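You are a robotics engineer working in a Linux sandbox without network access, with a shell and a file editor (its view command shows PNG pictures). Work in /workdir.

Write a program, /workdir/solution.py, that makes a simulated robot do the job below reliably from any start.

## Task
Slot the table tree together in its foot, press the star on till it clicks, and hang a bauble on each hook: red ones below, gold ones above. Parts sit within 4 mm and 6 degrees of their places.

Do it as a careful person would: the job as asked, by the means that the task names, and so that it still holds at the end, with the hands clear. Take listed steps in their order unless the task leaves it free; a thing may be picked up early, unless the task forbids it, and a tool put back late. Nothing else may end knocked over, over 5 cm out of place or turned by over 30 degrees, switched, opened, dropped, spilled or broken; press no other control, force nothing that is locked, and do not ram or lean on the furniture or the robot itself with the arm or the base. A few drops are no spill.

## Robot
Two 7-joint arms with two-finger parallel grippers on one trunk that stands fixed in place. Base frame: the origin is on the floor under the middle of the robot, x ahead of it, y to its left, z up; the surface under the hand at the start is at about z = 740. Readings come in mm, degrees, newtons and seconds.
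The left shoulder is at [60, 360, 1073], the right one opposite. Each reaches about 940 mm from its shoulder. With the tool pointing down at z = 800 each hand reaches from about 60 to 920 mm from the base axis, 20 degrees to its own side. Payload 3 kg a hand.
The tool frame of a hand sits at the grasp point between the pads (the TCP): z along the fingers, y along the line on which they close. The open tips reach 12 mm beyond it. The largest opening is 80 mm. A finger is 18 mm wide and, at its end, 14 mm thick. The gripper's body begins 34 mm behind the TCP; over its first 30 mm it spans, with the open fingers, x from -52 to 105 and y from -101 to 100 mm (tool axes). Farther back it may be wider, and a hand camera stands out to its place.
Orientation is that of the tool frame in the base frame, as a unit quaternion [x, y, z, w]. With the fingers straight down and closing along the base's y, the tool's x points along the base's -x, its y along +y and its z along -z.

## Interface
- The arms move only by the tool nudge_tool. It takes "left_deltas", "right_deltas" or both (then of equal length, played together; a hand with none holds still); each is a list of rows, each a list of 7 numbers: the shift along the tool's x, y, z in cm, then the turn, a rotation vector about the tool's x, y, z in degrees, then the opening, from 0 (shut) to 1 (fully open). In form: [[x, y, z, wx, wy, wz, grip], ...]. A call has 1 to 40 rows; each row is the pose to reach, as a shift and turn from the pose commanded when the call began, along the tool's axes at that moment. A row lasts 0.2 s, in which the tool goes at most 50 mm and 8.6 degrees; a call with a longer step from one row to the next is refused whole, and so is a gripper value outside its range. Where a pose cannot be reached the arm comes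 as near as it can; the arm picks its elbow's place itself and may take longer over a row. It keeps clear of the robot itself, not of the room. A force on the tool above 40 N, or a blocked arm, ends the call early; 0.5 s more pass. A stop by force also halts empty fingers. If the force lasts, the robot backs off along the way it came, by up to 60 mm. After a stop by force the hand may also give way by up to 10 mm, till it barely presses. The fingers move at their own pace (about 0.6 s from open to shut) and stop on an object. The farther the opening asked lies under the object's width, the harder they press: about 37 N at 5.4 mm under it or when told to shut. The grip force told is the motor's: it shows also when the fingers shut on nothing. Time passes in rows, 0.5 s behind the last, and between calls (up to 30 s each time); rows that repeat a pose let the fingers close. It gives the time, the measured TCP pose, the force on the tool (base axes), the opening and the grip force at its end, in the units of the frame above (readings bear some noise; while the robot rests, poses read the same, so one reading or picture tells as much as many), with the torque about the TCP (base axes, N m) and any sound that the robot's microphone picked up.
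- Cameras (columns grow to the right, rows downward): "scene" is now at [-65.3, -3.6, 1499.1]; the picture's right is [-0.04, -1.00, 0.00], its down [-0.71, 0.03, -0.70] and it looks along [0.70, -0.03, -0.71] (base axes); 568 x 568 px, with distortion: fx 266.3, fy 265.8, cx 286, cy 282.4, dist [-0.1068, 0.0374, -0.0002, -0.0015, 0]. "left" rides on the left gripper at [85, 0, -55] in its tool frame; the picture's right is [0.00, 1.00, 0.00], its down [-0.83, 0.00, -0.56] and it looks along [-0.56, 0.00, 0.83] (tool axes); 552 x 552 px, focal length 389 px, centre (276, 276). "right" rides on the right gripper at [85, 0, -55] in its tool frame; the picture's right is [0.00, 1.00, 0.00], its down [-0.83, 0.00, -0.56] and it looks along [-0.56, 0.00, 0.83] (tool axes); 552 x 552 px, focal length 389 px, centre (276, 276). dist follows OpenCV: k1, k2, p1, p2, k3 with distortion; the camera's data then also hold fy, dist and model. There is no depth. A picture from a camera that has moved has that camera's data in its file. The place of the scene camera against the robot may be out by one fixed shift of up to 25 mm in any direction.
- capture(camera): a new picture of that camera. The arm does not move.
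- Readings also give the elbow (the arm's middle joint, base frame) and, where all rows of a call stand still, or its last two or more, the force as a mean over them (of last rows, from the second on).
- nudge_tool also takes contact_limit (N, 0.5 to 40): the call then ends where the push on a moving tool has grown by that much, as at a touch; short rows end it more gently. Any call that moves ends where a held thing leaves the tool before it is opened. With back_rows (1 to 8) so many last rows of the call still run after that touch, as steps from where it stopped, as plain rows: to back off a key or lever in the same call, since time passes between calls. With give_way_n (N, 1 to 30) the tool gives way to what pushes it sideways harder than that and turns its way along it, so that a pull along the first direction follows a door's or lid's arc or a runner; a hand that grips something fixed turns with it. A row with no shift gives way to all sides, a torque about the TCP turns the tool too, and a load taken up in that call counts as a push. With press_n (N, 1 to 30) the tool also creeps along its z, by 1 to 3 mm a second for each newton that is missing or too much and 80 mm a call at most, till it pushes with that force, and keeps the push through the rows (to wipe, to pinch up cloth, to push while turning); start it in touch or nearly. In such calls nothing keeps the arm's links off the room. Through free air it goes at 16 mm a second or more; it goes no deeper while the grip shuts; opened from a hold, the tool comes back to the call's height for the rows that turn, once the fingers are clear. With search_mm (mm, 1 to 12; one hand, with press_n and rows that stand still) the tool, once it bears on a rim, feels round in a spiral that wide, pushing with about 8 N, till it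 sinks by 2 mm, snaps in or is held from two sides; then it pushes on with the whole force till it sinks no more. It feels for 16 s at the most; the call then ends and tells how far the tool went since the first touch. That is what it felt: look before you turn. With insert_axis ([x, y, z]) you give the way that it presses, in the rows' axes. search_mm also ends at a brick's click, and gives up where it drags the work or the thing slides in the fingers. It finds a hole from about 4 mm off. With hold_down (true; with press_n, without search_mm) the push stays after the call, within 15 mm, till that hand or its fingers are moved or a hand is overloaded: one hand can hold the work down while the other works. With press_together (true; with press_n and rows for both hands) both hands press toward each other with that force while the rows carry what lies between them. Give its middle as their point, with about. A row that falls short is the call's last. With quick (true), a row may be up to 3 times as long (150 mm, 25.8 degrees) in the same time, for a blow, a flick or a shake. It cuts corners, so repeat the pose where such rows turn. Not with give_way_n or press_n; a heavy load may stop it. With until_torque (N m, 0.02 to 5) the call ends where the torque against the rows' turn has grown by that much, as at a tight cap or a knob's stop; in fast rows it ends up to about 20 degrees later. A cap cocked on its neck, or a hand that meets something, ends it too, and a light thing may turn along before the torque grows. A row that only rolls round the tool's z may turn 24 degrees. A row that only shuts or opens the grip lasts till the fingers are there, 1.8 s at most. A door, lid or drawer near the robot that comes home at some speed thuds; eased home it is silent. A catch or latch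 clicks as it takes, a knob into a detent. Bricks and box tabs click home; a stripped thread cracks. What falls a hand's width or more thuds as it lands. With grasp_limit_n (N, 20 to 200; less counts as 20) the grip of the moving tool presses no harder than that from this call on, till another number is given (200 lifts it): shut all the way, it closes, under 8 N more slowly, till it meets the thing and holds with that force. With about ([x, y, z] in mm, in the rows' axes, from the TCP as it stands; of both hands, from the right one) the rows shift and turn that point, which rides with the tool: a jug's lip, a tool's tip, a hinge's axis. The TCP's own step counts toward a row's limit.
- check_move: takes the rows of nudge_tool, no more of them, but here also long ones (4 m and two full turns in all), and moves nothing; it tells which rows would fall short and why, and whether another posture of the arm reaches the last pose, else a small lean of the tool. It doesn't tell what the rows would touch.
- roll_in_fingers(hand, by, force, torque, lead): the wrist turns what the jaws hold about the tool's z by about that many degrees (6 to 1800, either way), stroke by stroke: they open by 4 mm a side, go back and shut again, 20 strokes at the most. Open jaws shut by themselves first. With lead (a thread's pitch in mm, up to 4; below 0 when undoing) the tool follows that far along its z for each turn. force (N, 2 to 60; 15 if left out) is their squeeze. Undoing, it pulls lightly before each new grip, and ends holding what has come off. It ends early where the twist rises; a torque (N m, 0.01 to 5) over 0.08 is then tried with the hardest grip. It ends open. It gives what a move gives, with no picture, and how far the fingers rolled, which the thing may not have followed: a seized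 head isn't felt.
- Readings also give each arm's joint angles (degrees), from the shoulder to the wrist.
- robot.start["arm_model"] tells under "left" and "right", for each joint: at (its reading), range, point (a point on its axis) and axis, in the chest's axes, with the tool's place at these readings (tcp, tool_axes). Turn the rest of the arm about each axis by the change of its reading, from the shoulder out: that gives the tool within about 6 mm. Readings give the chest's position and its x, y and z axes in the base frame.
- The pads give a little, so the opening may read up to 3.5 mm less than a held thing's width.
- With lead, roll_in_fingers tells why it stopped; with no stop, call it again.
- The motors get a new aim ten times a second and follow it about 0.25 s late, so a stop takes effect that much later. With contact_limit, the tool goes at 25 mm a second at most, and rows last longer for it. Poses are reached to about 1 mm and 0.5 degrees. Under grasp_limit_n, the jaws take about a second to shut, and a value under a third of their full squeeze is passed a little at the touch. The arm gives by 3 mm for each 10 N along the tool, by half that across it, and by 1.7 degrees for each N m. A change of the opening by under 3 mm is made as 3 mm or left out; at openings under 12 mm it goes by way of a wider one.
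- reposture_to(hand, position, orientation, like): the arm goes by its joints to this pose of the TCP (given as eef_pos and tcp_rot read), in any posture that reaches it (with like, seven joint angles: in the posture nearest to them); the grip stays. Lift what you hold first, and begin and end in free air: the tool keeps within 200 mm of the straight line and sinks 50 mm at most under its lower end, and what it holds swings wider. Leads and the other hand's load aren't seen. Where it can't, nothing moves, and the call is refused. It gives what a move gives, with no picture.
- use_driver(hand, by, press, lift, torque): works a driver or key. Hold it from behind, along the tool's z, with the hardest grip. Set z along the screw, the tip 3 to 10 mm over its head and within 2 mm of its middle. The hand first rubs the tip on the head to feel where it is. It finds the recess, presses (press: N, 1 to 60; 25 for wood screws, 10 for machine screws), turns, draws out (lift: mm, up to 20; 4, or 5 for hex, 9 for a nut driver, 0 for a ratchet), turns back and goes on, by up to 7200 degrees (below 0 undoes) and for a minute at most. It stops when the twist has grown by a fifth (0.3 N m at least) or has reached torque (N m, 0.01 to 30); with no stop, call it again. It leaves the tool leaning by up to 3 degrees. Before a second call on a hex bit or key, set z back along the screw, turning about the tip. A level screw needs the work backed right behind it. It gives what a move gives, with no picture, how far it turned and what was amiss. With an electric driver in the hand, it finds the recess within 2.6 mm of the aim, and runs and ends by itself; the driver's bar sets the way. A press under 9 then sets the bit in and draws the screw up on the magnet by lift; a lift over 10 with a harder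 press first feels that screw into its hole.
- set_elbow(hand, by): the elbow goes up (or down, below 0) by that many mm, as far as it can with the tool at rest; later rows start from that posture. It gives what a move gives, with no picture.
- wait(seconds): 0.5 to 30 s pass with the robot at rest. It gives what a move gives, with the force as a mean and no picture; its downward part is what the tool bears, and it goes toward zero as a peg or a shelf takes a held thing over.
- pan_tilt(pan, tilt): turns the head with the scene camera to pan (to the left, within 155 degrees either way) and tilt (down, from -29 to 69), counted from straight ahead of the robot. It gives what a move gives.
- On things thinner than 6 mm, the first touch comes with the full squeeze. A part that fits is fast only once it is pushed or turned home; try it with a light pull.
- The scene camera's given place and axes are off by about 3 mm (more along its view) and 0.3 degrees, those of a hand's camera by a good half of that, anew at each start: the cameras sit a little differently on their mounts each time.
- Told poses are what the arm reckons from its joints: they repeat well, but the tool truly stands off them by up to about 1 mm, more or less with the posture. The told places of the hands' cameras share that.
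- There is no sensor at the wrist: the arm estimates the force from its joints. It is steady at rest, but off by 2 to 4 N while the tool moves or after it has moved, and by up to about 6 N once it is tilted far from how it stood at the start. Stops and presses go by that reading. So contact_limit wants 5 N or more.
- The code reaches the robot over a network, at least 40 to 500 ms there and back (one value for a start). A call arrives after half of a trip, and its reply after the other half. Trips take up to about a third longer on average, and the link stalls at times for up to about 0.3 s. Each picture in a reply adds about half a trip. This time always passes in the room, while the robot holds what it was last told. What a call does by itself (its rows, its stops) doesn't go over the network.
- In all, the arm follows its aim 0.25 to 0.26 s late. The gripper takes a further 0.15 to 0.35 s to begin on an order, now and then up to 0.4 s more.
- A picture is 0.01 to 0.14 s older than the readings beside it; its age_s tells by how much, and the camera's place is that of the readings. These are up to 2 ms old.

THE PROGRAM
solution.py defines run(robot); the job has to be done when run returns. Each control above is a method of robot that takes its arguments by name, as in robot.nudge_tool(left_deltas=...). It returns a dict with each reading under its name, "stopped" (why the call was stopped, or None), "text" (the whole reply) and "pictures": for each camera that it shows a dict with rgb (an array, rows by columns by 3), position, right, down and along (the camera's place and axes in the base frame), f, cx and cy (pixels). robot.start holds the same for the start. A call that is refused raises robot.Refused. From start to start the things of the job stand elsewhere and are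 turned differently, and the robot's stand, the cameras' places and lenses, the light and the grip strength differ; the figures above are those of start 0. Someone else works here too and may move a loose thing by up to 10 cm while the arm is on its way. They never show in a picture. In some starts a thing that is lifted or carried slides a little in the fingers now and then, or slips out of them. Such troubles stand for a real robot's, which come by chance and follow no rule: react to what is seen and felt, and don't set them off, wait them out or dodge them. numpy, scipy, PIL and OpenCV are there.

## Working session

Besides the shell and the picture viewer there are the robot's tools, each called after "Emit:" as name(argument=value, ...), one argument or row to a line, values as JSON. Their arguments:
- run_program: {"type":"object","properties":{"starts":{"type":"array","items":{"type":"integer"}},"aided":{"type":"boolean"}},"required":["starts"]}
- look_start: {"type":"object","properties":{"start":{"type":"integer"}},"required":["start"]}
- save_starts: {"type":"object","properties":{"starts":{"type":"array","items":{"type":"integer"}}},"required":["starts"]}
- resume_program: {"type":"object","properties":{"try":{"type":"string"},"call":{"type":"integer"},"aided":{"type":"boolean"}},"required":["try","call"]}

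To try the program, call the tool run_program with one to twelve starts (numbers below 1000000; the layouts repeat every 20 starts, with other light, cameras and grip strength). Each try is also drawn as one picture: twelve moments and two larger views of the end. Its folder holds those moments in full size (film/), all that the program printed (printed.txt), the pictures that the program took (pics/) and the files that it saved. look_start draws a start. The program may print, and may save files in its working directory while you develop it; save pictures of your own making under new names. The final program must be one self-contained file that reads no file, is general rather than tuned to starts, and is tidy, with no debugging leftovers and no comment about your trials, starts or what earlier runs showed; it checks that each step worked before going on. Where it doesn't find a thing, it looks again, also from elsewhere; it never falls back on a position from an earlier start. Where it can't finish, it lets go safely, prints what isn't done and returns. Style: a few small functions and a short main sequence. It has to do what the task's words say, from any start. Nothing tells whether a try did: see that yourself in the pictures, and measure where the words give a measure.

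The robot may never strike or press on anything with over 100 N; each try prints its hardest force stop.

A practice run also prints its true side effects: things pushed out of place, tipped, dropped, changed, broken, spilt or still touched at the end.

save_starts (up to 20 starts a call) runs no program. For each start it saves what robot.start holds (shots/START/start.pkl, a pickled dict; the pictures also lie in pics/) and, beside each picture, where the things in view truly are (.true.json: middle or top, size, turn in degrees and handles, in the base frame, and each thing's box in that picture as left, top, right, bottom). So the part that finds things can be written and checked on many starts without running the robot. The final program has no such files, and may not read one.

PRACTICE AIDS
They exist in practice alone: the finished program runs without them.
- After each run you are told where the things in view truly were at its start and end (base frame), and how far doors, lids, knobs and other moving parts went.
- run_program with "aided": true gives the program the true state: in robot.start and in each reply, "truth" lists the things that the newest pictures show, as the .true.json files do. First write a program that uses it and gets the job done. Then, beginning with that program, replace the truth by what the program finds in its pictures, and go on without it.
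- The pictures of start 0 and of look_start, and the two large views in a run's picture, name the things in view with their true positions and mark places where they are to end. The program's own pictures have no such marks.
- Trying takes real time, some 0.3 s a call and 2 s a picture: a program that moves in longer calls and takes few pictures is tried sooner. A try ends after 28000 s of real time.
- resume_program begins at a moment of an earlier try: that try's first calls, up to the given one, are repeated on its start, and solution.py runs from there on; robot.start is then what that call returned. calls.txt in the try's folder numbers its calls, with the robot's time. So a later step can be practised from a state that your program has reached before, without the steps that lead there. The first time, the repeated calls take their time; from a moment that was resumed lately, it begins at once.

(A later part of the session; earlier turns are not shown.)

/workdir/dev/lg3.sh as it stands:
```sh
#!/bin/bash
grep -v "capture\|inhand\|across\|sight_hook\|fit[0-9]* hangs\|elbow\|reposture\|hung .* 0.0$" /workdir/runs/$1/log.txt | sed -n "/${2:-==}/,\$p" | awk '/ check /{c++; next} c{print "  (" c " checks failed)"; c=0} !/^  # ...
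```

```bash
cd /workdir; cat src/e*.py src/f*.py
```

```text
# ---------------------------------------------------------------- slotting the halves together

def crown_grasp(lean, back=0):
    """Grasp on the faces of a half's crown, beside its middle, where the other half leaves room for the fingers."""
    return tool((17 + lean / 13, 0, 181 - lean / 5), 180, lean) @ pose(-back * Z)


CROWN_GRASPS = [crown_grasp(lean) for lean in (30, 45, 15)]
PINCH_SPOTS = [(19, 175), (30, 135), (42, 80), (13, 14), (48, 130), (62, 71)]
MEETINGS = [pose((480, 60, 1100), turn) @ pose(-110 * Z)
            for turn in Rotation.from_quat(np.random.default_rng(0).normal(size=(400, 4))).as_rotvec(degrees=True)]
DRAG_GRASPS = [(tool((0, -6.5, 52), 90, 50), 80, 44), (crown_grasp(45, 6), 32, 5), (crown_grasp(30, 4), 32, 5)]
RACK_OUTLINE = np.array([(x, y, 0) for x in np.linspace(-105, 105, 11) for y in np.linspace(-85, 85, 9)]
                        + [(-16, -170, 0)])


def crown_slack(arm, half_pose):
    return max(arm.slack(half_pose @ grasp) for grasp in CROWN_GRASPS)


def rack_goal(arm, half, rack, home, foot):
    """The pose nearest to its home, clear of the foot, at which the rack has this half well within reach."""
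    def room(T):
        return np.linalg.norm(carry(inverse(foot) @ T, RACK_OUTLINE)[:, :2], axis=1).min() - FOOT_HALF * np.sqrt(2)

    back = arm.facing(home) + 180
    moves = itertools.product(range(0, 200, 8), range(-20, 21, 10), range(-60, 61, 10))
    for far, turn, way in sorted(moves, key=lambda move: max(move[0], 1.7 * abs(move[1])) + 0.1 * move[0]):
        goal = shifted(home, far * heading(back + way)) @ pose(turn=turn * Z)
        if (crown_slack(arm, goal @ IN_RACK[half]) > 24
                and min(map(room, between(rack, [goal], 10, 5))) > min(12, room(rack) - 1)):
            return goal
    raise Trouble('there is no room to slide the rack within reach')


def slide_rack(arm, handle, goal):
    """Slides the rack to a goal by the two-hook half, which stands in it at the pose handle."""
    for grasp, opening, width in DRAG_GRASPS:
        start, end = handle @ grasp, goal @ IN_RACK[TWO] @ grasp
        if arm.can_reach(start @ pose(-45 * Z), start, end):
            arm.take(handle, model(TWO), grasp, opening, width, then=[end], entry=-45 * start[:3, 2])
            try:
                return arm.move(shifted(end, (start[2, 3] - end[2, 3]) * Z), step=8, turn=2.5)
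            finally:
                arm.let_go(opening)
    raise Trouble('the rack is out of reach')


def bring_within_reach(job, half):
    """Slides the rack, if need be, so that the half can be taken and the rack is left near its home."""
    for _ in range(3):
        poses = find_in_rack(job.left, IN_RACK if half is FOUR else {TWO: pose()}, job.near['rack'], job.foot)
        now = poses[TWO] @ inverse(IN_RACK[TWO])
        now = upright(place_of(now), yaw_of(now))
        job.rack, job.near['rack'] = now, [place_of(poses[TWO])]
        home = now if job.rack_home is None else job.rack_home
        far, angle = apart(home, now)
        if crown_slack(job.left, poses[half]) > 12 and (half is FOUR or (far < 44 and angle < 26)):
            return poses[half]
        job.rack_home, goal = home, rack_goal(job.left, half, now, home, job.foot)
        slide_rack(job.left, poses[TWO], goal)
        job.near['rack'] = [place_of(goal)]
    raise Trouble('the rack does not follow the hand')


def pinches(half):
    """Grasps on the faces of a half, all round it."""
    grasps = [pose(turn=side * Z) @ tool((x, 0, z), 180, lean) @ pose(turn=flip * Z) for (x, z), lean, side, flip
              in itertools.product(PINCH_SPOTS, range(0, 181, 30), (0, 180), (0, 180))]
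    return [grasp for grasp in grasps if gap(carry(grasp, HAND), half.points) > 11
            and cv2.pointPolygonTest(np.float32(half.loops[0][:, ::2]), (grasp[0, 3], grasp[2, 3]), True) > 1.5]


def hands_clear(a, b):
    return gap(whole_hand(a), whole_hand(b)) > 22


def relays(half):
    """Grasps that leave the crown free for the other hand."""
    return [grasp for grasp in pinches(half) if hands_clear(grasp, CROWN_GRASPS[0])]


def half_grasps(job, half, found, crowns):
    """Ways to take a half, each an arm, the half's pose, a grasp and its width: the left hand on the crown first."""
    sides = [found, found @ pose(turn=180 * Z)] if half is FOUR else [found]
    for T, grasp in itertools.product(sorted(sides, key=lambda T: -T[:3, 0] @ heading(225)), crowns):
        yield job.left, T, grasp, 5
    others, seconds = [(grasp, 5) for grasp in pinches(half)], relays(half)
    others += [(grasp, 44) for grasp in edge_grasps(job.relief(), found, 48, 44)]
    for grasp, width in sorted(others, key=lambda other: round((found @ other[0])[2, 2], 1)):
        for arm, after in ((job.left, seconds), (job.right, crowns)):
            if any(hands_clear(grasp, second) for second in after):
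                yield arm, found, grasp, width


def take_half(job, half, crowns):
    """Lifts a half out of the rack, or from wherever it has fallen."""
    if half in job.lifted:
        found = find_half(job.left, half, job.standing(), [(place_of(job.rack) + place_of(job.foot)) / 2])
    else:
        found = bring_within_reach(job, half)
    relief = job.relief()
    rise, outline = max(25, 10 - relief.below(carry(found, half.points))), Relief(rim_of(half, found))
    for arm, T, grasp, width in half_grasps(job, half, found, crowns):
        start, opening = T @ grasp, min(width + 27, 60)
        peek = arm.peek(start)
        face_shows = abs((inverse(T) @ peek @ CAMERA)[1, 3]) > 25
        if not (face_shows and arm.fits(relief, start, opening) and outline.room(peek, opening) > 0):
            continue
        if arm is job.right:
            job.left.park()
        if arm.can_reach(start, shifted(start, rise * Z)):
            arm.take(T, model(half), grasp, opening, width, entry=-35 * start[:3, 2])
            job.lifted.append(half)
            arm.move(shifted(start, rise * Z), step=6)
            return arm.move(arm.within_reach(shifted(start, max(rise, 160) * Z + 45 * heading(225))), step=25)
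    raise Trouble('the hands do not get at the half')


def note_slip(arm, half, view):
    """Sees in a view of the other hand's camera how far the held half has slid and pivoted between the fingers."""
    guesses = [arm.pose @ pose((x, 0, z), turn * Y)
               for x in (0, -14, 14) for z in (0, 12, 24) for turn in range(-24, 25, 12)]
    seen, share, _ = max((fit([view], [(half, arm.held)], T, (4, 3, 4, 0.5, 4, 0.5), 10) for T in guesses),
                         key=lambda fitted: fitted[1])
    require(share > 0.4, 'the half does not show in the hand')
    slip = inverse(arm.pose) @ seen
    slide = place_of(slip) * (1, 0, 1)
    arm.held = pose(slide * (np.linalg.norm(slide) > 4), turn_of(slip) * Y) @ arm.held


def spare_place(job, arm):
    """A pose on the open table at which the hand can leave what it holds."""
    spot = place_of(job.foot) + 165 * heading(148)
    T = tool(spot, arm.facing(pose(spot)), 0)
    return shifted(T, (TABLE_Z - carry(T, arm.cargo())[:, 2].min()) * Z) @ arm.held


def hand_over(job, half, giver, taker, grasps):
    """Passes the held half to the other hand, which looks at it aslant and takes it in one of these grasps."""
    def strain(arm, T):
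        return apart(tool((0, 0, 0), arm.middle_yaw, 45), T)[1] ** 2

    own, back = inverse(giver.held), pose(-130 * Z)
    plans = itertools.product(MEETINGS, [grasp for grasp in grasps if hands_clear(own, grasp)])
    plans = sorted(plans, key=lambda plan: strain(giver, plan[0] @ own) + strain(taker, plan[0] @ plan[1]))
    giver.park()
    for T, grasp in plans[:40]:
        slant = min((T @ grasp @ pose(turn=turn * X) @ back for turn in (30, -30)), key=lambda S: strain(taker, S))
        if giver.can_reach(T @ own, T @ own @ back) and taker.can_reach(slant, T @ grasp @ back, T @ grasp):
            giver.travel(T @ own, step=25, turn=6)
            require(giver.held is not None, 'the half has left the hand')
            taker.opening = 32
            taker.move(*taker.route(slant), stay=1, leeway=20)
            note_slip(giver, half, taker.look())
            T = giver.pose @ giver.held
            taker.move(T @ grasp @ back)
            taker.shut_on(T, giver.load, grasp, 5)
            taker.source = spare_place(job, taker)
            giver.let_go(giver.width + 24, away=-130 * giver.pose[:3, 2])
            return giver.park()
    raise Trouble('the hands do not meet')


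def inspect_half(job, half):
    """Holds the half up short of the foot, where the other hand's camera sees how it lies in the fingers."""
    left, right = job.left, job.right
    left.travel(tool(place_of(job.foot) + 130 * heading(150) + 400 * Z, -30, 15), step=25, turn=6)
    view = right.look_at(carry(left.pose @ left.held, 100 * Z), 340, 60, 5)
    right.park()
    note_slip(left, half, view)


def fetch_half(job, half):
    """Gets a half into the left hand by its crown, by way of the right hand if it is held otherwise."""
    def by_crown():
        return any(np.all(np.less(apart(inverse(left.held), grasp), (9, 14))) for grasp in crowns)

    left, right = job.left, job.right
    crowns = [grasp for grasp in CROWN_GRASPS if left.slack(job.foot @ IN_FOOT[half] @ grasp) > 8]
    require(crowns, 'the foot is out of reach')
    if left.held is None and right.held is None:
        take_half(job, half, crowns)
    for _ in range(3):
        if right.held is not None:
            hand_over(job, half, right, left, crowns)
        if by_crown():
            inspect_half(job, half)
            if by_crown():
                return
        hand_over(job, half, left, right, relays(half))
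    raise Trouble('the half does not sit well in the hand')


def lower_half(arm, held, seat, rims):
    """Lowers the held half to its seat and lets it go. At the height of each rim it feels for the way in."""
    def sinks(goal, rim):
        require(not arm.push(shifted(goal, (rim + 7) * Z) @ inverse(held), step=5, stay=1, contact_limit=15),
                'the half jams')
        there = shifted(arm.pose, place_of(goal) - place_of(arm.pose @ held) + rim * Z)
        touched = arm.push(shifted(there, 5 * Z), shifted(there, -19 * Z), step=1.5, contact_limit=7)
        height = (inverse(seat) @ arm.pose @ held)[2, 3]
        require(arm.held is not None and (touched or height > -3), 'the half has not met the foot')
        return height < rim - 9

    for rim in rims:
        misses = [0 * X, Y, -Y, 2 * X, -2 * X, 2 * Y, -2 * Y, 4 * X, -4 * X]
        require(any(sinks(seat @ pose(miss), rim) for miss in misses), 'the half does not find its slot')
    arm.let_go(32)


def sight_foot(job):
    """Looks past the held half whether the foot, or the four-hook half in it, still stands where it did."""
    view = job.left.look()
    if not job.tree:
        foot, share, _ = fit([view], FOOT_MODEL, job.foot, (3, 3, 0, 0, 0, 2), 4)
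        if share < 0.6 or apart(foot, job.foot)[0] > 2.5 or apart(foot, job.foot)[1] > 2:
            job.set_foot(find_foot(job.left, [place_of(job.foot)]))
        return
    tree, share = fit_halves([view], job.tree)
    if share < 0.55 or apart(tree[FOUR], job.tree[FOUR])[0] > 2.5:
        job.tree = find_tree(job.left, job.tree)
    four = job.tree[FOUR]
    job.foot = upright((*carry(four, 100 * Z)[:2], four[2, 3]), yaw_of(four))


def slot_half(job, half):
    """Slides a half down into the foot: the four-hook half by itself, and the two-hook half over that."""
    arm, rims = job.left, [FOOT_DEPTH] if half is FOUR else [TREE_TOP, TREE_TOP / 2, FOOT_DEPTH]
    fetch_half(job, half)
    held = arm.held
    sight_foot(job)
    seat = job.foot @ IN_FOOT[half]
    arm.travel(shifted(seat, (rims[0] + 30) * Z) @ inverse(held), then=[seat @ inverse(held)], step=25, turn=6)
    lower_half(arm, held, seat, rims)
    job.tree = find_tree(arm, {**job.tree, half: seat})
    arm.untwist()
    arm.park()


# ---------------------------------------------------------------- pressing the star on

STAR_GRASP = tool(36 * Z, 0, 20)
STAR_MIDDLE, STAR_WIDTH = 34 * Z, 45.6


def star_plans(job, relief, star):
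    """Ways to stand a lying star on the open table, or else to lay it there with its tip toward the robot."""
    spots = [upright(place_of(job.foot) + far * heading(way) + (TABLE_Z + 1 - FOOT_Z) * Z, 180)
             for way in (135, 148) for far in (145, 165)]
    spots = [T for T in spots if relief.below(carry(T, 1.5 * DISC)) > 0]
    standing = [T @ pose(turn=yaw * Z) for T in spots for yaw in range(0, 360, 30)]
    lying = [T @ pose(6 * Z, 90 * Z) @ pose(turn=93 * X) @ pose(-STAR_MIDDLE, face * Z)
             for T in spots for face in (0, 180)]
    for grasp in sorted(edge_grasps(relief, star, 43, STAR_WIDTH), key=lambda grasp: grasp[2, 0] > 0):
        yield grasp, STAR_WIDTH + 16, standing
    for points in (0, 2, -2, 1, -1):
        turn = pose(STAR_MIDDLE, 72 * points * Y) @ pose(-STAR_MIDDLE)
        for grasp in edge_grasps(relief, star @ turn, 43, STAR_WIDTH):
            yield turn @ grasp, STAR_WIDTH + 16, lying


def take_star(job, top):
    """Lifts the star by its faces. If it has fallen over, it is first stood up."""
    arm, seat = job.right, job.board @ pose(STAR_SEAT)
    seats = [seat, shifted(top, 3 * Z)]
    for _ in range(6):
        star = find_star(arm, seats)
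        if apart(star, seat)[0] > 10:
            job.loose = spot_baubles(two_views(arm, place_of(job.board), 320), [])
        star = star @ pose(turn=180 * round(wrap(45 - yaw_of(star)) / 180) * Z)
        relief = job.relief(star @ pose(STAR_MIDDLE))
        for T in (star, star @ pose(turn=180 * Z)):
            if arm.fits(relief, T @ STAR_GRASP, 32):
                arm.take(T, STAR_MODEL, STAR_GRASP, 32, 8)
                return arm.lift()
        seats = [stand_up(job, relief, star, STAR_MODEL, STAR_WIDTH, star_plans(job, relief, star))]
    raise Trouble('the star does not stay standing')


def sight_peg(view, tree, star):
    """Where the tree's top lies from the star's socket in this view: true across the view, rough along it."""
    across = np.cross(Z, place_of(star) - place_of(view.pose))
    half = max(tree, key=lambda half: abs(across @ tree[half][:3, 0]))
    covers = [(other, T) for other, T in tree.items() if other is not half] + [(STAR, star)]
    seen, share, _ = fit([view], model(half), tree[half], (3, 3, 3, 0, 0, 0), 6, covers, FOOT_Z + 130)
    socket, socket_share, _ = fit([view], model(SOCKET), star, (3, 3, 3, 0, 0, 0), 5)
    require(min(share, socket_share) > 0.4, 'the star is not over the peg')
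    return carry(seen, TREE_TOP * Z) - place_of(socket)


def line_up_star(job, top):
    """Sights the held star over the peg with both cameras. Gives the way from its socket to the tree's top."""
    right, left, held = job.right, job.left, job.right.held
    for hover in (30, 20, 20, 20):
        right.move(shifted(top, (hover + 4) * Z) @ inverse(held), shifted(top, hover * Z) @ inverse(held), stay=1)
        own = right.look(at_load=True)
        side = left.look_at(place_of(top) + 20 * Z, 270, yaw_of(top) - 65, 15) if hover == 30 else left.look()
        star, share, _ = fit([side], STAR_MODEL, right.pose @ held, (4, 3, 4, 0, 5, 0), 8)
        require(share > 0.3, 'the star is not in the hand')
        tilt = turn_of(inverse(right.pose @ held) @ star)[1]
        rays = [place_of(top) - place_of(view.pose) for view in (own, side)]
        a, b = (unit(np.cross(Z, ray)) for ray in rays)
        c = unit(np.cross(rays[1], b))
        own_way, side_way = sight_peg(own, job.tree, right.pose @ held), sight_peg(side, job.tree, star)
        way = np.linalg.solve([a, b, c], [a @ own_way, b @ side_way, c @ side_way])
        if hover == 20 and np.hypot(*way[:2]) < 1.2 and abs(tilt) < 2:
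            return way
        star = right.pose @ held @ pose(turn=tilt * (abs(tilt) > 1.5) * Y)
        held = right.held = inverse(right.pose) @ shifted(star, place_of(top) - way - place_of(star))
    raise Trouble('the star does not line up with the peg')


def press_star(job):
    """Sets the star on the peg and presses it till it clicks."""
    arm = job.right
    arm.put_back()
    job.tree = find_tree(arm, job.tree)
    top = upright(carry(job.tree[TWO], TREE_TOP * Z), arm.facing(job.foot) - 40)
    take_star(job, top)
    arm.travel(shifted(top, 34 * Z) @ inverse(arm.held), then=[top @ inverse(arm.held)])
    arm.heard = ''
    for _ in range(4):
        way = line_up_star(job, top)
        seat = shifted(arm.pose, way)
        arm.push(shifted(seat, 16 * Z), shifted(seat, -2 * Z), step=1.5, contact_limit=6)
        require(arm.held is not None, 'the star has left the hand')
        if arm.pose[2, 3] - seat[2, 3] < 7:
            break
    else:
        raise Trouble('the star does not find the peg')
    down = (-arm.pose[2, :3]).tolist()
    for force in (15, 23, 30, 35):
        if 'snap' not in arm.heard:
            arm.push(arm.pose, stay=8, press_n=force, insert_axis=down)
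    arm.push(arm.pose, stay=8, press_n=2, insert_axis=down)
    require('snap' in arm.heard, 'the star does not click')
    job.star = inverse(job.tree[TWO]) @ top
    arm.let_go(32)
    job.left.park()
```

```bash
cd /workdir; cat src/g*.py src/h*.py
```

```text
# ---------------------------------------------------------------- hanging the baubles

RING_GRASP = tool(BALL_DROP * Z, 0, 40) @ pose(-6 * Z)
BALL_LEANS = range(-40, 21, 10)
SIDES = {'far': (FOUR, 180), 'left': (TWO, 0), 'near': (FOUR, 0)}
HOOKS = list(itertools.product(SIDES, NOTCH))


def side_pose(tree, side):
    """The frame of the half that bears this side's hooks, with x toward them."""
    half, turn = SIDES[side]
    return tree[half] @ pose(turn=turn * Z)


def on_hook(side, colour, out=0, up=0):
    """The pose of a bauble that hangs in its notch, or so far out from there and above."""
    return side @ pose(NOTCH[colour] + (out, 0, up + 0.4 - RING_HOLE - BALL_DROP), 180 * Z)


def loose_baubles(job, colour):
    """The baubles on the board or near it, and if none of them has this colour, those where one turns up."""
    def spot(view):
        return next((T for kind, T in spot_baubles([view], job.hanging()) if kind == colour), None)

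    baubles = spot_baubles(two_views(job.right, place_of(job.board), 320), job.hanging())
    if colour not in dict(baubles):
        baubles.append((colour, seek(job.right, spot, [], colour + ' bauble')[0]))
    return baubles


def move_tree(job, angle, by=0 * X):
    """Takes the tree by the star, sets it upright, slides it by so much and turns it as far as the wrist allows."""
    arm, star = job.right, job.tree[TWO] @ job.star
    star = upright(place_of(star), yaw_of(star))
    way = (place_of(job.tree[FOUR]) + by - place_of(star)) * (1, 1, 0)
    for stroke, lean in itertools.product((angle, angle / 2, angle / 4), (0, 15, 30)):
        grasps = [tool(38 * Z, flip, lean) for flip in (0, 180)]
        grasp = min(grasps, key=lambda grasp: abs(wrap(arm.roll(star @ grasp) + stroke / 2)))
        shares = np.linspace(0, 1, 2 + int(max(abs(stroke) / 5, np.linalg.norm(way) / 4)))
        arc = [shifted(star, share * way) @ pose(turn=share * stroke * Z) @ grasp for share in shares]
        if arm.can_reach(*arc):
            arm.take(star, STAR_MODEL, grasp, 32, 8, then=arc)
            start = arm.pose
            try:
                arm.move(*arc[1:])
            finally:
                job.tree = job.after_move(bearing(arm.pose[:3, 1]) - bearing(start[:3, 1]), by).tree
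                arm.let_go(32)
            job.tree = find_tree(arm, job.tree)
            return
    raise Trouble('the star is out of reach')


def tree_moves(job):
    """Turns and slides that leave the tree near its place, within reach and clear of other things: the least first."""
    now, others = place_of(job.tree[FOUR]), Relief(job.low_things()[1:])
    places = [place_of(job.foot) + far * heading(way) for far in (20, 38) for way in range(0, 360, 45)]
    places = [p for p in places if others.below(p + 1.8 * DISC) > 0
              and job.right.slack(tool(p + (TREE_TOP + 38) * Z, job.right.facing(pose(p)), 0)) > 20]
    return [(angle, p - now) for p in [now, *places] for angle in (0, 15, -15, 30, -30, 45, -45, 60, -60)]


def bring_round(job, side):
    """Turns the tree till the hand gets at this side's hooks, past wall and loose baubles. Tells how many times."""
    def room(T):
        hands = [on_hook(T, colour, out) @ RING_GRASP for colour in NOTCH for out in (0, 20, 40)]
        return min(min(relief.room(H, 32), job.right.wall_gap(H), job.right.slack(H) - 10) for H in hands)

    ahead, relief = job.right.facing(job.tree[FOUR]) + 180, Relief(job.low_things())
    for turns in range(4):
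        now = side_pose(job.tree, side)
        if abs(wrap(yaw_of(now) - ahead)) < 45 and room(now) > 3:
            return turns
        liked = job.foot_yaw if side == 'near' else ahead
        ways = [ahead + turn for turn in range(-40, 41, 5)]
        way = min(ways, key=lambda way: (-min(room(upright(place_of(now), way)), 12), abs(wrap(way - liked))))
        move_tree(job, wrap(way - yaw_of(now) - 60) + 60)
    raise Trouble('the tree does not come round')


def ring_toward_hand(job, bauble):
    """The bauble's pose with the side of its ring toward the hand that the hand gets at, if there is one."""
    T = bauble @ pose(turn=180 * round(wrap(30 - yaw_of(bauble)) / 180) * Z)
    sides = [T, T @ pose(turn=180 * Z)] if tilt_of(T) > 15 else [T]
    return next((T for T in sides if job.right.fits(job.relief(bauble), T @ RING_GRASP, 34)), None)


def ball_grip(centre, yaw, lean):
    return tool(centre, yaw, lean) @ pose(-6 * Z)


def ball_grasps(bauble, board):
    """Grasps round a bauble's ball, each with its lean, and an opening that lets the fingers past the ring."""
    for yaw, lean, aside in itertools.product(yaw_of(board) + np.arange(0, 360, 15), BALL_LEANS, (0, 4, -4)):
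        grasp = inverse(bauble) @ ball_grip(place_of(bauble) + aside * heading(yaw), yaw, lean)
        x, y, z = carry(inverse(grasp) @ RING_PLACE, RING.bulk).T
        jut = np.max(np.abs(y) * (np.abs(x) < 13) * (z < 14))
        yield grasp, lean, np.clip(2 * jut + 18, 2 * BALL_RADIUS + 16, 80)


def stand_bauble(job, colour, bauble):
    """Sets a bauble in a free seat, as nearly upright as the hand can, or first moves the tree out of its way."""
    def ways_in(relief):
        return sum(job.right.fits(relief, bauble @ grasp, opening) for grasp, _, opening in grasps)

    def bother(grasp, lean, opening, end):
        tilt, off_centre = tilt_of(ball_grip(0 * Z, 0, end) @ inverse(grasp)), np.linalg.norm(carry(grasp, 6 * Z))
        twist = abs(wrap(bearing((bauble @ grasp)[:3, 1]) - job.right.facing(bauble) - 100))
        return tilt + np.hypot(lean, end) / 5 + 10 * (opening + off_centre) + max(twist - 100, 0)

    def plan(grasp, _, opening, end):
        turns = (ball_grip(0 * Z, way, end) @ inverse(grasp) for way in range(0, 360, 30))
        return grasp, opening, (shifted(T, seat - place_of(T)) for T in turns for seat in seats)

    grasps, relief = list(ball_grasps(bauble, job.board)), job.relief(bauble)
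    if not ways_in(relief):
        move = max(tree_moves(job), key=lambda move: min(ways_in(job.after_move(*move).relief(bauble)), 6))
        if move[0] or move[1].any():
            return move_tree(job, *move)
    seats = carry(job.board, np.vstack(list(SEATS.values())) + (SEAT_HEIGHT + 2) * Z)
    seats = [seat for seat in seats if relief.below(seat + DISC / 2) > 0]
    moves = sorted(((*way_in, end) for way_in in grasps for end in BALL_LEANS), key=lambda move: bother(*move))
    stand_up(job, relief, bauble, bauble_model(colour), 2 * BALL_RADIUS, itertools.starmap(plan, moves))


def take_bauble(job, side, colour):
    """Brings this side of the tree round, and lifts the bauble of this colour that the hand gets at best."""
    def bother(bauble):
        free, standing = ring_toward_hand(job, bauble) is not None, tilt_of(bauble) < 15
        return not free, standing != free, place_of(bauble) @ heading(30)

    arm = job.right
    for _ in range(8):
        job.loose = loose_baubles(job, colour)
        chosen = min((T for kind, T in job.loose if kind == colour), key=bother)
        job.loose = [(kind, T) for kind, T in job.loose if T is not chosen]
        if ring_toward_hand(job, chosen) is not None:
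            bring_round(job, side)
        height = LOW_Z if apart(chosen, job.board)[0] < 100 else None
        seen = spot_baubles(two_views(arm, carry(chosen, 8 * Z), 180, height), job.hanging())
        seen = sorted((T for kind, T in seen if kind == colour), key=lambda T: apart(T, chosen))
        require(seen and apart(seen[0], chosen)[0] < 50, 'the bauble is no longer where it was seen')
        bauble = ring_toward_hand(job, seen[0])
        if bauble is None:
            stand_bauble(job, colour, seen[0])
        elif not bring_round(job, side):
            arm.take(bauble, bauble_model(colour), RING_GRASP, 34, 20, height)
            return arm.lift()
    raise Trouble('the bauble does not stay standing')


def sight_hook(job, side, colour):
    """Looks how the held bauble lies in the fingers, and whether the tree still stands where it did."""
    arm, view = job.right, job.right.look(at_load=True)
    require(arm.held is not None, 'the bauble has left the hand')
    seen, share, _ = fit([view], bauble_model(colour), arm.pose @ arm.held, (1, 1, 3, 3, 3, 0), 5)
    require(share > 0.25, 'the bauble does not show in the hand')
    arm.held = inverse(arm.pose) @ seen
    view.hide_thing(arm.load, seen)
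    along, across = (FOUR, TWO) if SIDES[side][0] is FOUR else (TWO, FOUR)
    half, share, _ = fit([view], model(across), job.tree[across], (2, 2, 2, 0, 0, 0), 5,
                         [(along, job.tree[along])], FOOT_Z + 18)
    return share > 0.3 and apart(half, job.tree[across])[0] < 3.5


def thread_bauble(job, side, colour):
    """Passes the held bauble's ring over the tip of its hook, lowers it into the notch and lets it go."""
    def grip(out, up):
        return on_hook(side_pose(job.tree, side), colour, out, up) @ inverse(arm.held)

    arm = job.right
    out, _, up = NOTCH['gold'] + (55, 0, 15) - NOTCH[colour]
    arm.travel(grip(out, up), LOW_Z, then=[grip(18, 6.5), grip(0, 6.5), grip(0, 0), grip(70, 30)])
    require(sight_hook(job, side, colour), 'the tree has moved')
    arm.move(grip(18, 6.5), step=10)
    try:
        arm.move(grip(0, 6.5), step=4, stay=1)
        arm.move(grip(0, 0.5), step=2, stay=1)
    finally:
        arm.let_go(32, away=70 * side_pose(job.tree, side)[:3, 0] + 30 * Z)


def hangs(view, tree, side, colour):
    """Whether this view shows a ball of this colour under its hook on this side."""
    place = on_hook(side_pose(tree, side), colour)
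    seen, share, _ = fit([view], model(BALLS[colour]), place, (2, 3, 2, 0, 0, 0), 5, tree.items())
    return share > 0.22 and apart(seen, place)[0] < 8


def hang_bauble(job, side, colour):
    """Hangs a bauble of this colour on its hook on this side of the tree, unless one hangs there."""
    arm = job.right
    arm.put_back()
    job.tree = find_tree(arm, job.tree)
    if not hangs(arm.look(), job.tree, side, colour):
        take_bauble(job, side, colour)
        thread_bauble(job, side, colour)
        require(hangs(arm.look(), job.tree, side, colour), 'the bauble does not hang on its hook')
    job.hung.append((side, colour))


def right_tree(job):
    """Sets the tree upright if it leans in its slots."""
    def leans():
        return max(map(tilt_of, job.tree.values())) > 1.2

    job.right.put_back()
    job.tree = find_tree(job.right, job.tree)
    if leans():
        move_tree(job, 0)
        require(not leans(), 'the tree still leans')


def check_baubles(job):
    """Looks from the other side which hooks bear their baubles."""
    clear_hands(job)
    yaw = yaw_of(side_pose(job.tree, 'left')) + 180
    views = [job.left.look_at(carry(job.tree[FOUR], 80 * Z), 320, yaw + aside, 30) for aside in (-15, 15)]
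    job.left.park()
    job.hung = [hook for hook in HOOKS if any(hangs(view, job.tree, *hook) for view in views)]


# ---------------------------------------------------------------- the job

TRIES = 4


class Job:
    """The two arms and what is known of the things on the table."""

    def __init__(self, robot):
        self.robot, self.left, self.right = robot, Arm(robot, 'left', self.relief), Arm(robot, 'right', self.relief)
        self.foot = self.foot_yaw = self.rack = self.rack_home = self.board = self.star = None
        self.near, self.tree, self.lifted, self.loose, self.hung = {}, {}, [], [], []
        self.upset = False

    def standing(self):
        """Poses of the halves in the foot, or before that of the one that waits in the rack."""
        return self.tree or ({} if self.rack is None else {TWO: self.rack @ IN_RACK[TWO]})

    def bare(self):
        return [hook for hook in HOOKS if hook not in self.hung]

    def hanging(self):
        return [(colour, on_hook(side_pose(self.tree, side), colour)) for side, colour in self.hung]

    def low_things(self, but=None):
        """Sets of points round the foot, the rack, the board and the loose baubles but the one at this pose."""
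        blocks = [(self.tree.get(FOUR, self.foot), FOOT_BLOCK), (self.rack, RACK_BLOCK),
                  (self.board, BOARD_BLOCK), (self.board, BOARD_PEG)]
        things = [carry(upright(place_of(T), yaw_of(T)), block) for T, block in blocks if T is not None]
        return things + [points for colour, T in self.loose if but is None or apart(T, but)[0] > 20
                         for points in bulk_of(bauble_model(colour), T)]

    def relief(self, but=None):
        things = self.low_things(but)
        for half, T in self.standing().items():
            things += rim_of(half, T)
        for colour, T in self.hanging():
            things += bulk_of(bauble_model(colour), T)
        return Relief(things if self.star is None else things + bulk_of(STAR_MODEL, self.tree[TWO] @ self.star))

    def after_move(self, angle, by):
        """The job as it stands once the tree has turned by this angle and slid by so much."""
        later = copy.copy(self)
        later.tree = {half: shifted(turned(T, angle, place_of(self.tree[FOUR])), by) for half, T in self.tree.items()}
        return later

    def set_foot(self, foot):
        """Takes the slot for the four-hook half that lies most nearly along the wall, with x toward the robot."""
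        self.foot_yaw = 225 + wrap(yaw_of(foot) - 225, 90)
        self.foot = upright(place_of(foot), self.foot_yaw)


def survey(job):
    """Sees roughly where things are, and calibrates both hand cameras on the foot."""
    clear_hands(job)
    scene = View(job.robot.capture(camera='scene')['pictures']['scene'])
    foot, _ = spot_foot(scene)
    greens = sorted(blobs(scene, 'green', RACK_Z + 105), key=lambda blob: -blob[1])
    reds = [p for p, area in blobs(scene, 'red', BALL_Z) if area < 1500 and p @ WALL < WALL_LIMIT[1][0]]
    job.near = {'foot': [] if foot is None else [place_of(foot)], 'rack': [p - 105 * Z for p, _ in greens[:1]],
                'board': [np.median(reds, axis=0)] if reds else []}
    job.near['foot'] = [place_of(find_foot(job.right, job.near['foot']))]
    job.board, job.loose = find_board(job.right, job.near['board'])
    job.right.park()
    job.set_foot(find_foot(job.left, job.near['foot']))


def draw_back(job):
    """Takes both hands out of the work after a step has gone wrong."""
    reply = job.robot.wait(seconds=1)
    busy = [arm for arm in (job.left, job.right) if not arm.parked()]
    for arm in sorted(busy, key=lambda arm: arm.held is not None):
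        arm.read(reply)
        if arm.held is None:
            arm.jaws(max(arm.opening, 34))
            arm.push(arm.pose @ pose(-30 * Z), step=15)
        arm.park()
    for arm in busy:
        arm.untwist()
        arm.park()


def succeeds(job, step, *details):
    """Carries out a step, afresh each time that it goes wrong. Tells whether it worked."""
    for _ in range(TRIES):
        try:
            if job.upset:
                draw_back(job)
            step(job, *details)
            job.upset = False
            return True
        except (Trouble, job.robot.Refused) as trouble:
            job.upset = True
            print(f'{step.__name__}: {trouble}')
    return False


def decorate(job):
    """Hangs a bauble on each hook and looks the tree over, in further rounds while any hook is still bare."""
    for _ in range(3):
        if job.bare():
            for hook in job.bare():
                succeeds(job, hang_bauble, *hook)
            succeeds(job, right_tree)
            succeeds(job, check_baubles)


def clear_hands(job):
    for arm in (job.left, job.right):
        arm.put_back()
        arm.park()


def run(robot):
    job = Job(robot)
    steps = [('find the foot', survey), ('stand the four-hook half in the foot', slot_half, FOUR),
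             ('slot the two-hook half in', slot_half, TWO), ('press the star on', press_star)]
    while steps and succeeds(job, *steps[0][1:]):
        steps.pop(0)
    if not steps:
        decorate(job)
    succeeds(job, clear_hands)
    left = [step[0] for step in steps] + [f'hang a {colour} bauble on the {side} side' for side, colour in job.bare()]
    print(f'Not done: {", ".join(left)}.' if left else 'The tree is done.')
```

```bash
cd /workdir; cat dev/log.py dev/main.py dev/sab.py dev/plan4.py; ls runs | tail -12; cat dev/fake.py
```

```text
np.set_printoptions(precision=1, suppress=True, linewidth=200)
def show(T):
    return f'{place_of(T)} yaw {yaw_of(T):.1f} tilt {turn_of(inverse(upright((0,0,0),yaw_of(T)))@T)[:2]}'
class Spy:
    def __init__(s, robot):
        s.r, s.start, s.Refused, s.n, s.truth, s.verbose = robot, robot.start, robot.Refused, 0, {}, True
        s.note(robot.start)
    def note(s, r):
        s.t = r.get('time_s', getattr(s, '__dict__').get('t', 0))
        for t in r.get('truth') or []: s.truth[t['name']] = t
    def __getattr__(s, name):
        f = getattr(s.r, name)
        def call(**kw):
            r = f(**kw); s.n += 1; s.note(r)
            if name == 'nudge_tool':
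                d = 'left' if 'left_deltas' in kw else 'right'
                w = r[d + '_gripper_width']; o = s.__dict__.setdefault('grip', {})
                if kw[d + '_deltas'][-1][6] == 0 and d not in o: o[d] = (r['time_s'], r[d + '_eef_pos']); print(f'  #{s.n} GRIP {d} w={w} t={r["time_s"]} p={r[d + "_eef_pos"]}')
                if kw[d + '_deltas'][-1][6] > 0: o.pop(d, 0)
            if name == 'nudge_tool':
                d = 'left' if 'left_deltas' in kw else 'right'
                o = {k: v for k, v in kw.items() if 'deltas' not in k}
                extra = [l for l in r['text'].split('\n') if not l.startswith(('left', 'right', 'time_s', 'chest', 'head', 'stops so far'))]
                if s.verbose or o or r['stopped'] or 'heard' in r['text']:
                    print(f"  #{s.n} t={r['time_s']} {d[0]} {len(kw[d+'_deltas'])} {o or ''} p={r[d+'_eef_pos']} F={r[d+'_force']} w={r[d+'_gripper_width']} q={[round(q) for q in r[d+'_joint angles']]} {' | '.join(extra)[:330]}")
            elif name == 'check_move' and 'every row is in reach' not in r['text']:
                print(f'  #{s.n} check', r['text'][:200].replace('\n', ' '))
            elif name == 'reposture_to': print(f'  #{s.n} reposture', kw['hand'], r['time_s'], r[kw['hand'] + '_joint angles'], r['stopped'])
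            elif name == 'set_elbow': print(f'  #{s.n} elbow', kw['hand'], r['time_s'], [round(q) for q in r[kw['hand'] + '_joint angles']], r['stopped'])
            elif name == 'capture' and s.verbose: print(f'  #{s.n} capture', kw)
            return r
        return call
_init = View.__init__
def _keep(self, picture, mount=None):
    _init(self, picture, mount); self.rgb = np.asarray(picture['rgb'])
View.__init__ = _keep
def overlay(views, shapes, T, covers, floor, name):
    out = []
    for v in views:
        pts, nrm, edge = trace(v, shapes, T, 0.5, covers, floor)
        allp = np.concatenate([v.project(carry(T @ l, list(sh.edges(carry(inverse(T @ l), place_of(v.pose))))[0])).reshape(-1, 2) for sh, l in shapes] + [v.project(place_of(T))[None]])
        lo, hi = np.maximum(allp.min(0) - 25, 0).astype(int), np.minimum(allp.max(0) + 25, 551).astype(int)
        if min(hi - lo) < 5: continue
        k = min(6, 480 / max(hi - lo)); im = v.rgb.copy(); im[v.blind > 0] //= 2
        im = cv2.resize(np.ascontiguousarray(im[lo[1]:hi[1], lo[0]:hi[0], ::-1]), None, fx=k, fy=k, interpolation=cv2.INTER_CUBIC)
        px = v.project(carry(T, pts))
        for p, m in zip(px, np.sum(px * nrm, 1) - edge):
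            cv2.circle(im, tuple(int(c) for c in ((p - lo + 0.5) * k - 0.5).round()), 1, (255, 255, 0) if abs(m) < 1.2 else (255, 0, 255), -1)
        pad = np.zeros((484, im.shape[1] + 4, 3), np.uint8); pad[:im.shape[0], :im.shape[1]] = im[:484]; out.append(pad)
    if out: cv2.imwrite(name + '.jpg', np.hstack(out), [1, 88])
_fit, _count, _quiet, _shares = fit, [0], [0], []
def fit(views, shapes, guess, spread, reach, covers=(), floor=TABLE_Z, **kw):
    T, share, mount = _fit(views, shapes, guess, spread, reach, covers, floor, **kw)
    if _quiet[0]: return T, share, mount
    _count[0] += 1
    import sys
    print(f'  fit{_count[0]} {sys._getframe(1).f_code.co_name} {shapes[0][0].colour} n={len(views)} share={share:.2f} {show(T)}' + (f' mount {place_of(mount)} {turn_of(mount).round(2).tolist()}' if kw else ''))
    if share < 0.6: overlay(views, shapes, T, covers, floor, f'fit{_count[0]}')
    return T, share, mount
def lit(T): return f'pose({place_of(T).round(2).tolist()}, {turn_of(T).round(3).tolist()})'
def _hush(f, tell):
    def g(*a, **k):
        _quiet[0] += 1
        try: r = f(*a, **k)
        finally: _quiet[0] -= 1
        print('  ' + f.__name__, tell(r)); return r
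    return g
fit_halves = _hush(fit_halves, lambda r: f'{r[1]:.2f} ' + ' '.join(('four ' if h is FOUR else 'two ') + show(T) for h, T in r[0].items()))
spot_baubles = _hush(spot_baubles, lambda r: ' '.join(f'{c[0]}{place_of(T).round()}y{yaw_of(T):.0f}t{tilt_of(T):.0f}' for c, T in r))
_note = note_slip
def note_slip(arm, half, view):
    before, _quiet[0] = arm.held, _quiet[0] + 1
    try: _note(arm, half, view)
    finally: _quiet[0] -= 1
    fit([view], model(half), arm.pose @ arm.held, (3, 3, 3, 0, 0, 0), 4)
    D = arm.held @ inverse(before); print('  slip', arm.side, place_of(D), turn_of(D))
spot_anyhow = _hush(spot_anyhow, lambda r: f'{r[1]:.2f} {show(r[0])}')
_run, _succeeds = run, succeeds
import builtins, time, pickle
_log = open('log.txt', 'w')
NAMES = {FOUR: 'four', TWO: 'two'}
def print(*a):
    builtins.print(*a, file=_log, flush=True)
    t = ' '.join(map(str, a))
    if t.split(':')[0] in ('survey', 'slot_half', 'press_star', 'hang_bauble', 'clear_hands', 'check_baubles', 'right_tree', 'Not done', 'DROP') or t.startswith('The tree'): builtins.print(t[:110])
def save(job):
    d = {k: v for k, v in job.__dict__.items() if k not in ('robot', 'left', 'right')}
    for k in ('tree', 'racked'):
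        if k in d: d[k] = {NAMES[h]: T for h, T in d[k].items()}
    d['lifted'] = [NAMES[h] for h in d['lifted']]
    d['mounts'] = (job.left.mount, job.right.mount)
    pickle.dump(d, open(f'state{job.robot.n}.pkl', 'wb'))
def restore(job, path):
    d = pickle.load(open(path, 'rb'))
    job.left.mount, job.right.mount = d.pop('mounts')
    for k in ('tree', 'racked'):
        if d.get(k) is not None: d[k] = {FOUR if h in ('four', True) else TWO: T for h, T in d[k].items()}
    d['lifted'] = [FOUR if h == 'four' else TWO for h in d.get('lifted', [])]
    job.__dict__.update({k: v for k, v in d.items() if v is not None})
    for arm in (job.left, job.right): arm.opening = 80 if arm.width > 60 else 34
def succeeds(job, step, *d):
    print(f'== {step.__name__} {[NAMES.get(x, x) for x in d]} call {job.robot.n} t {job.robot.t}')
    save(job); job.robot.step = step.__name__
    return _succeeds(job, step, *d)
def run(robot):
    robot = Spy(robot); robot.verbose = True
    _run(robot)
import os, sys
_rng = np.random.default_rng(int.from_bytes(os.urandom(4), 'little'))
SAB = dict(SAB_PLAN(_rng))   # (taker, n) -> (push number, fraction)
_push, _take, _st = Arm.push, Arm.take, {'n': {}, 'k': 0, 'plan': None}
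def take(self, thing, shapes, grasp, opening, width, *a, **k):
    _take(self, thing, shapes, grasp, opening, width, *a, **k)
    who = sys._getframe(1).f_code.co_name
    if who == 'take_half': who = NAMES[shapes[0][0]]
    _st['n'][who] = _st['n'].get(who, 0) + 1
    _st['k'], _st['plan'] = 0, SAB.get((who, _st['n'][who]))
def push(self, *ways, **kw):
    if self.held is not None and self.opening == 0 and _st['plan'] and apart(self.pose, ways[-1])[0] > 10:
        _st['k'] += 1
        if _st['k'] == _st['plan'][0]:
            poses = between(self.pose, ways, kw.get('step', 40), kw.get('turn', 8))[:36]; frac = _st['plan'][1]; _st['plan'] = None
            n = int(len(poses) * frac); poses = (poses + [poses[-1]] * 4)[:n + 4]
            rows = self.rows(poses)
            for row in rows[self.side + '_deltas'][n:]: row[6] = (self.width + 9) / 80
            T = poses[min(n + 2, len(poses) - 1)] @ self.held
            self.read(self.robot.nudge_tool(**rows))
            print(f'DROP: {self.robot.step} call {self.robot.n} from {place_of(T)}')
            self.held = None; self.opening = self.width
            _push(self, shifted(self.pose, 30 * Z), stay=2); self.jaws(0)
            return 'the held thing left the tool'
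    return _push(self, *ways, **kw)
Arm.push, Arm.take = push, take
def SAB_PLAN(r):
    yield (r.choice(['four', 'two']), 1), (r.choice([1, 2, 2, 3, 3]), r.uniform(0.1, 1))
    yield ('take_star', 1), (r.choice([1, 1, 2, 2]), r.uniform(0.1, 1))
def decorate(job): pass
067_start30
067_start31
067_start32
067_start34
067_start35
067_start36
068_start20
068_start22
068_start26
068_start28
068_start37
068_start38
exec(open('/workdir/dev/v1.py').read())
import builtins, os; P=builtins.print
_m=open('/workdir/dev/main.py').read()
exec(_m[_m.index('NAMES ='):_m.index('def print')]+_m[_m.index('def restore'):_m.index('def succeeds')])
class Fake:
    start=pickle.load(open('/workdir/shots/0/start.pkl','rb'))
def job_of(run, n):
    job=Job(Fake()); restore(job, f'/workdir/runs/{run}/state{n}.pkl'); return job
def views_at(run, calls, job):
    caps = [int(l.split()[0][1:]) for l in open(f'/workdir/runs/{run}/log.txt') if ' capture' in l]
    pics = sorted((f for f in glob.glob(f'/workdir/runs/{run}/pics/*.png') if not os.path.basename(f).startswith('000')), key=lambda f: int(os.path.basename(f).split('_')[0]))
    out = []
    for c in calls:
        f = pics[caps.index(c)]; arm = job.right if 'right' in f else job.left
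        v = View(load(f), arm.mount)
        T = v.told @ inverse(CAMERA)
        for points in fingers(T, 80): v.hide((points[:, None] + 2 * CORNERS).reshape(-1, 3))
        out.append(v)
    return out
def last_job(run):
    return job_of(run, max(int(f.split('state')[-1][:-4]) for f in glob.glob(f'/workdir/runs/{run}/state*.pkl')))
```

```bash
cd /workdir; for s in 26 28 38; do echo "=== $s"; dev/lg3.sh 068_start$s "SAB\|sab" 170 | head -50; done
```

```text
=== 26
=== 28
=== 38
```

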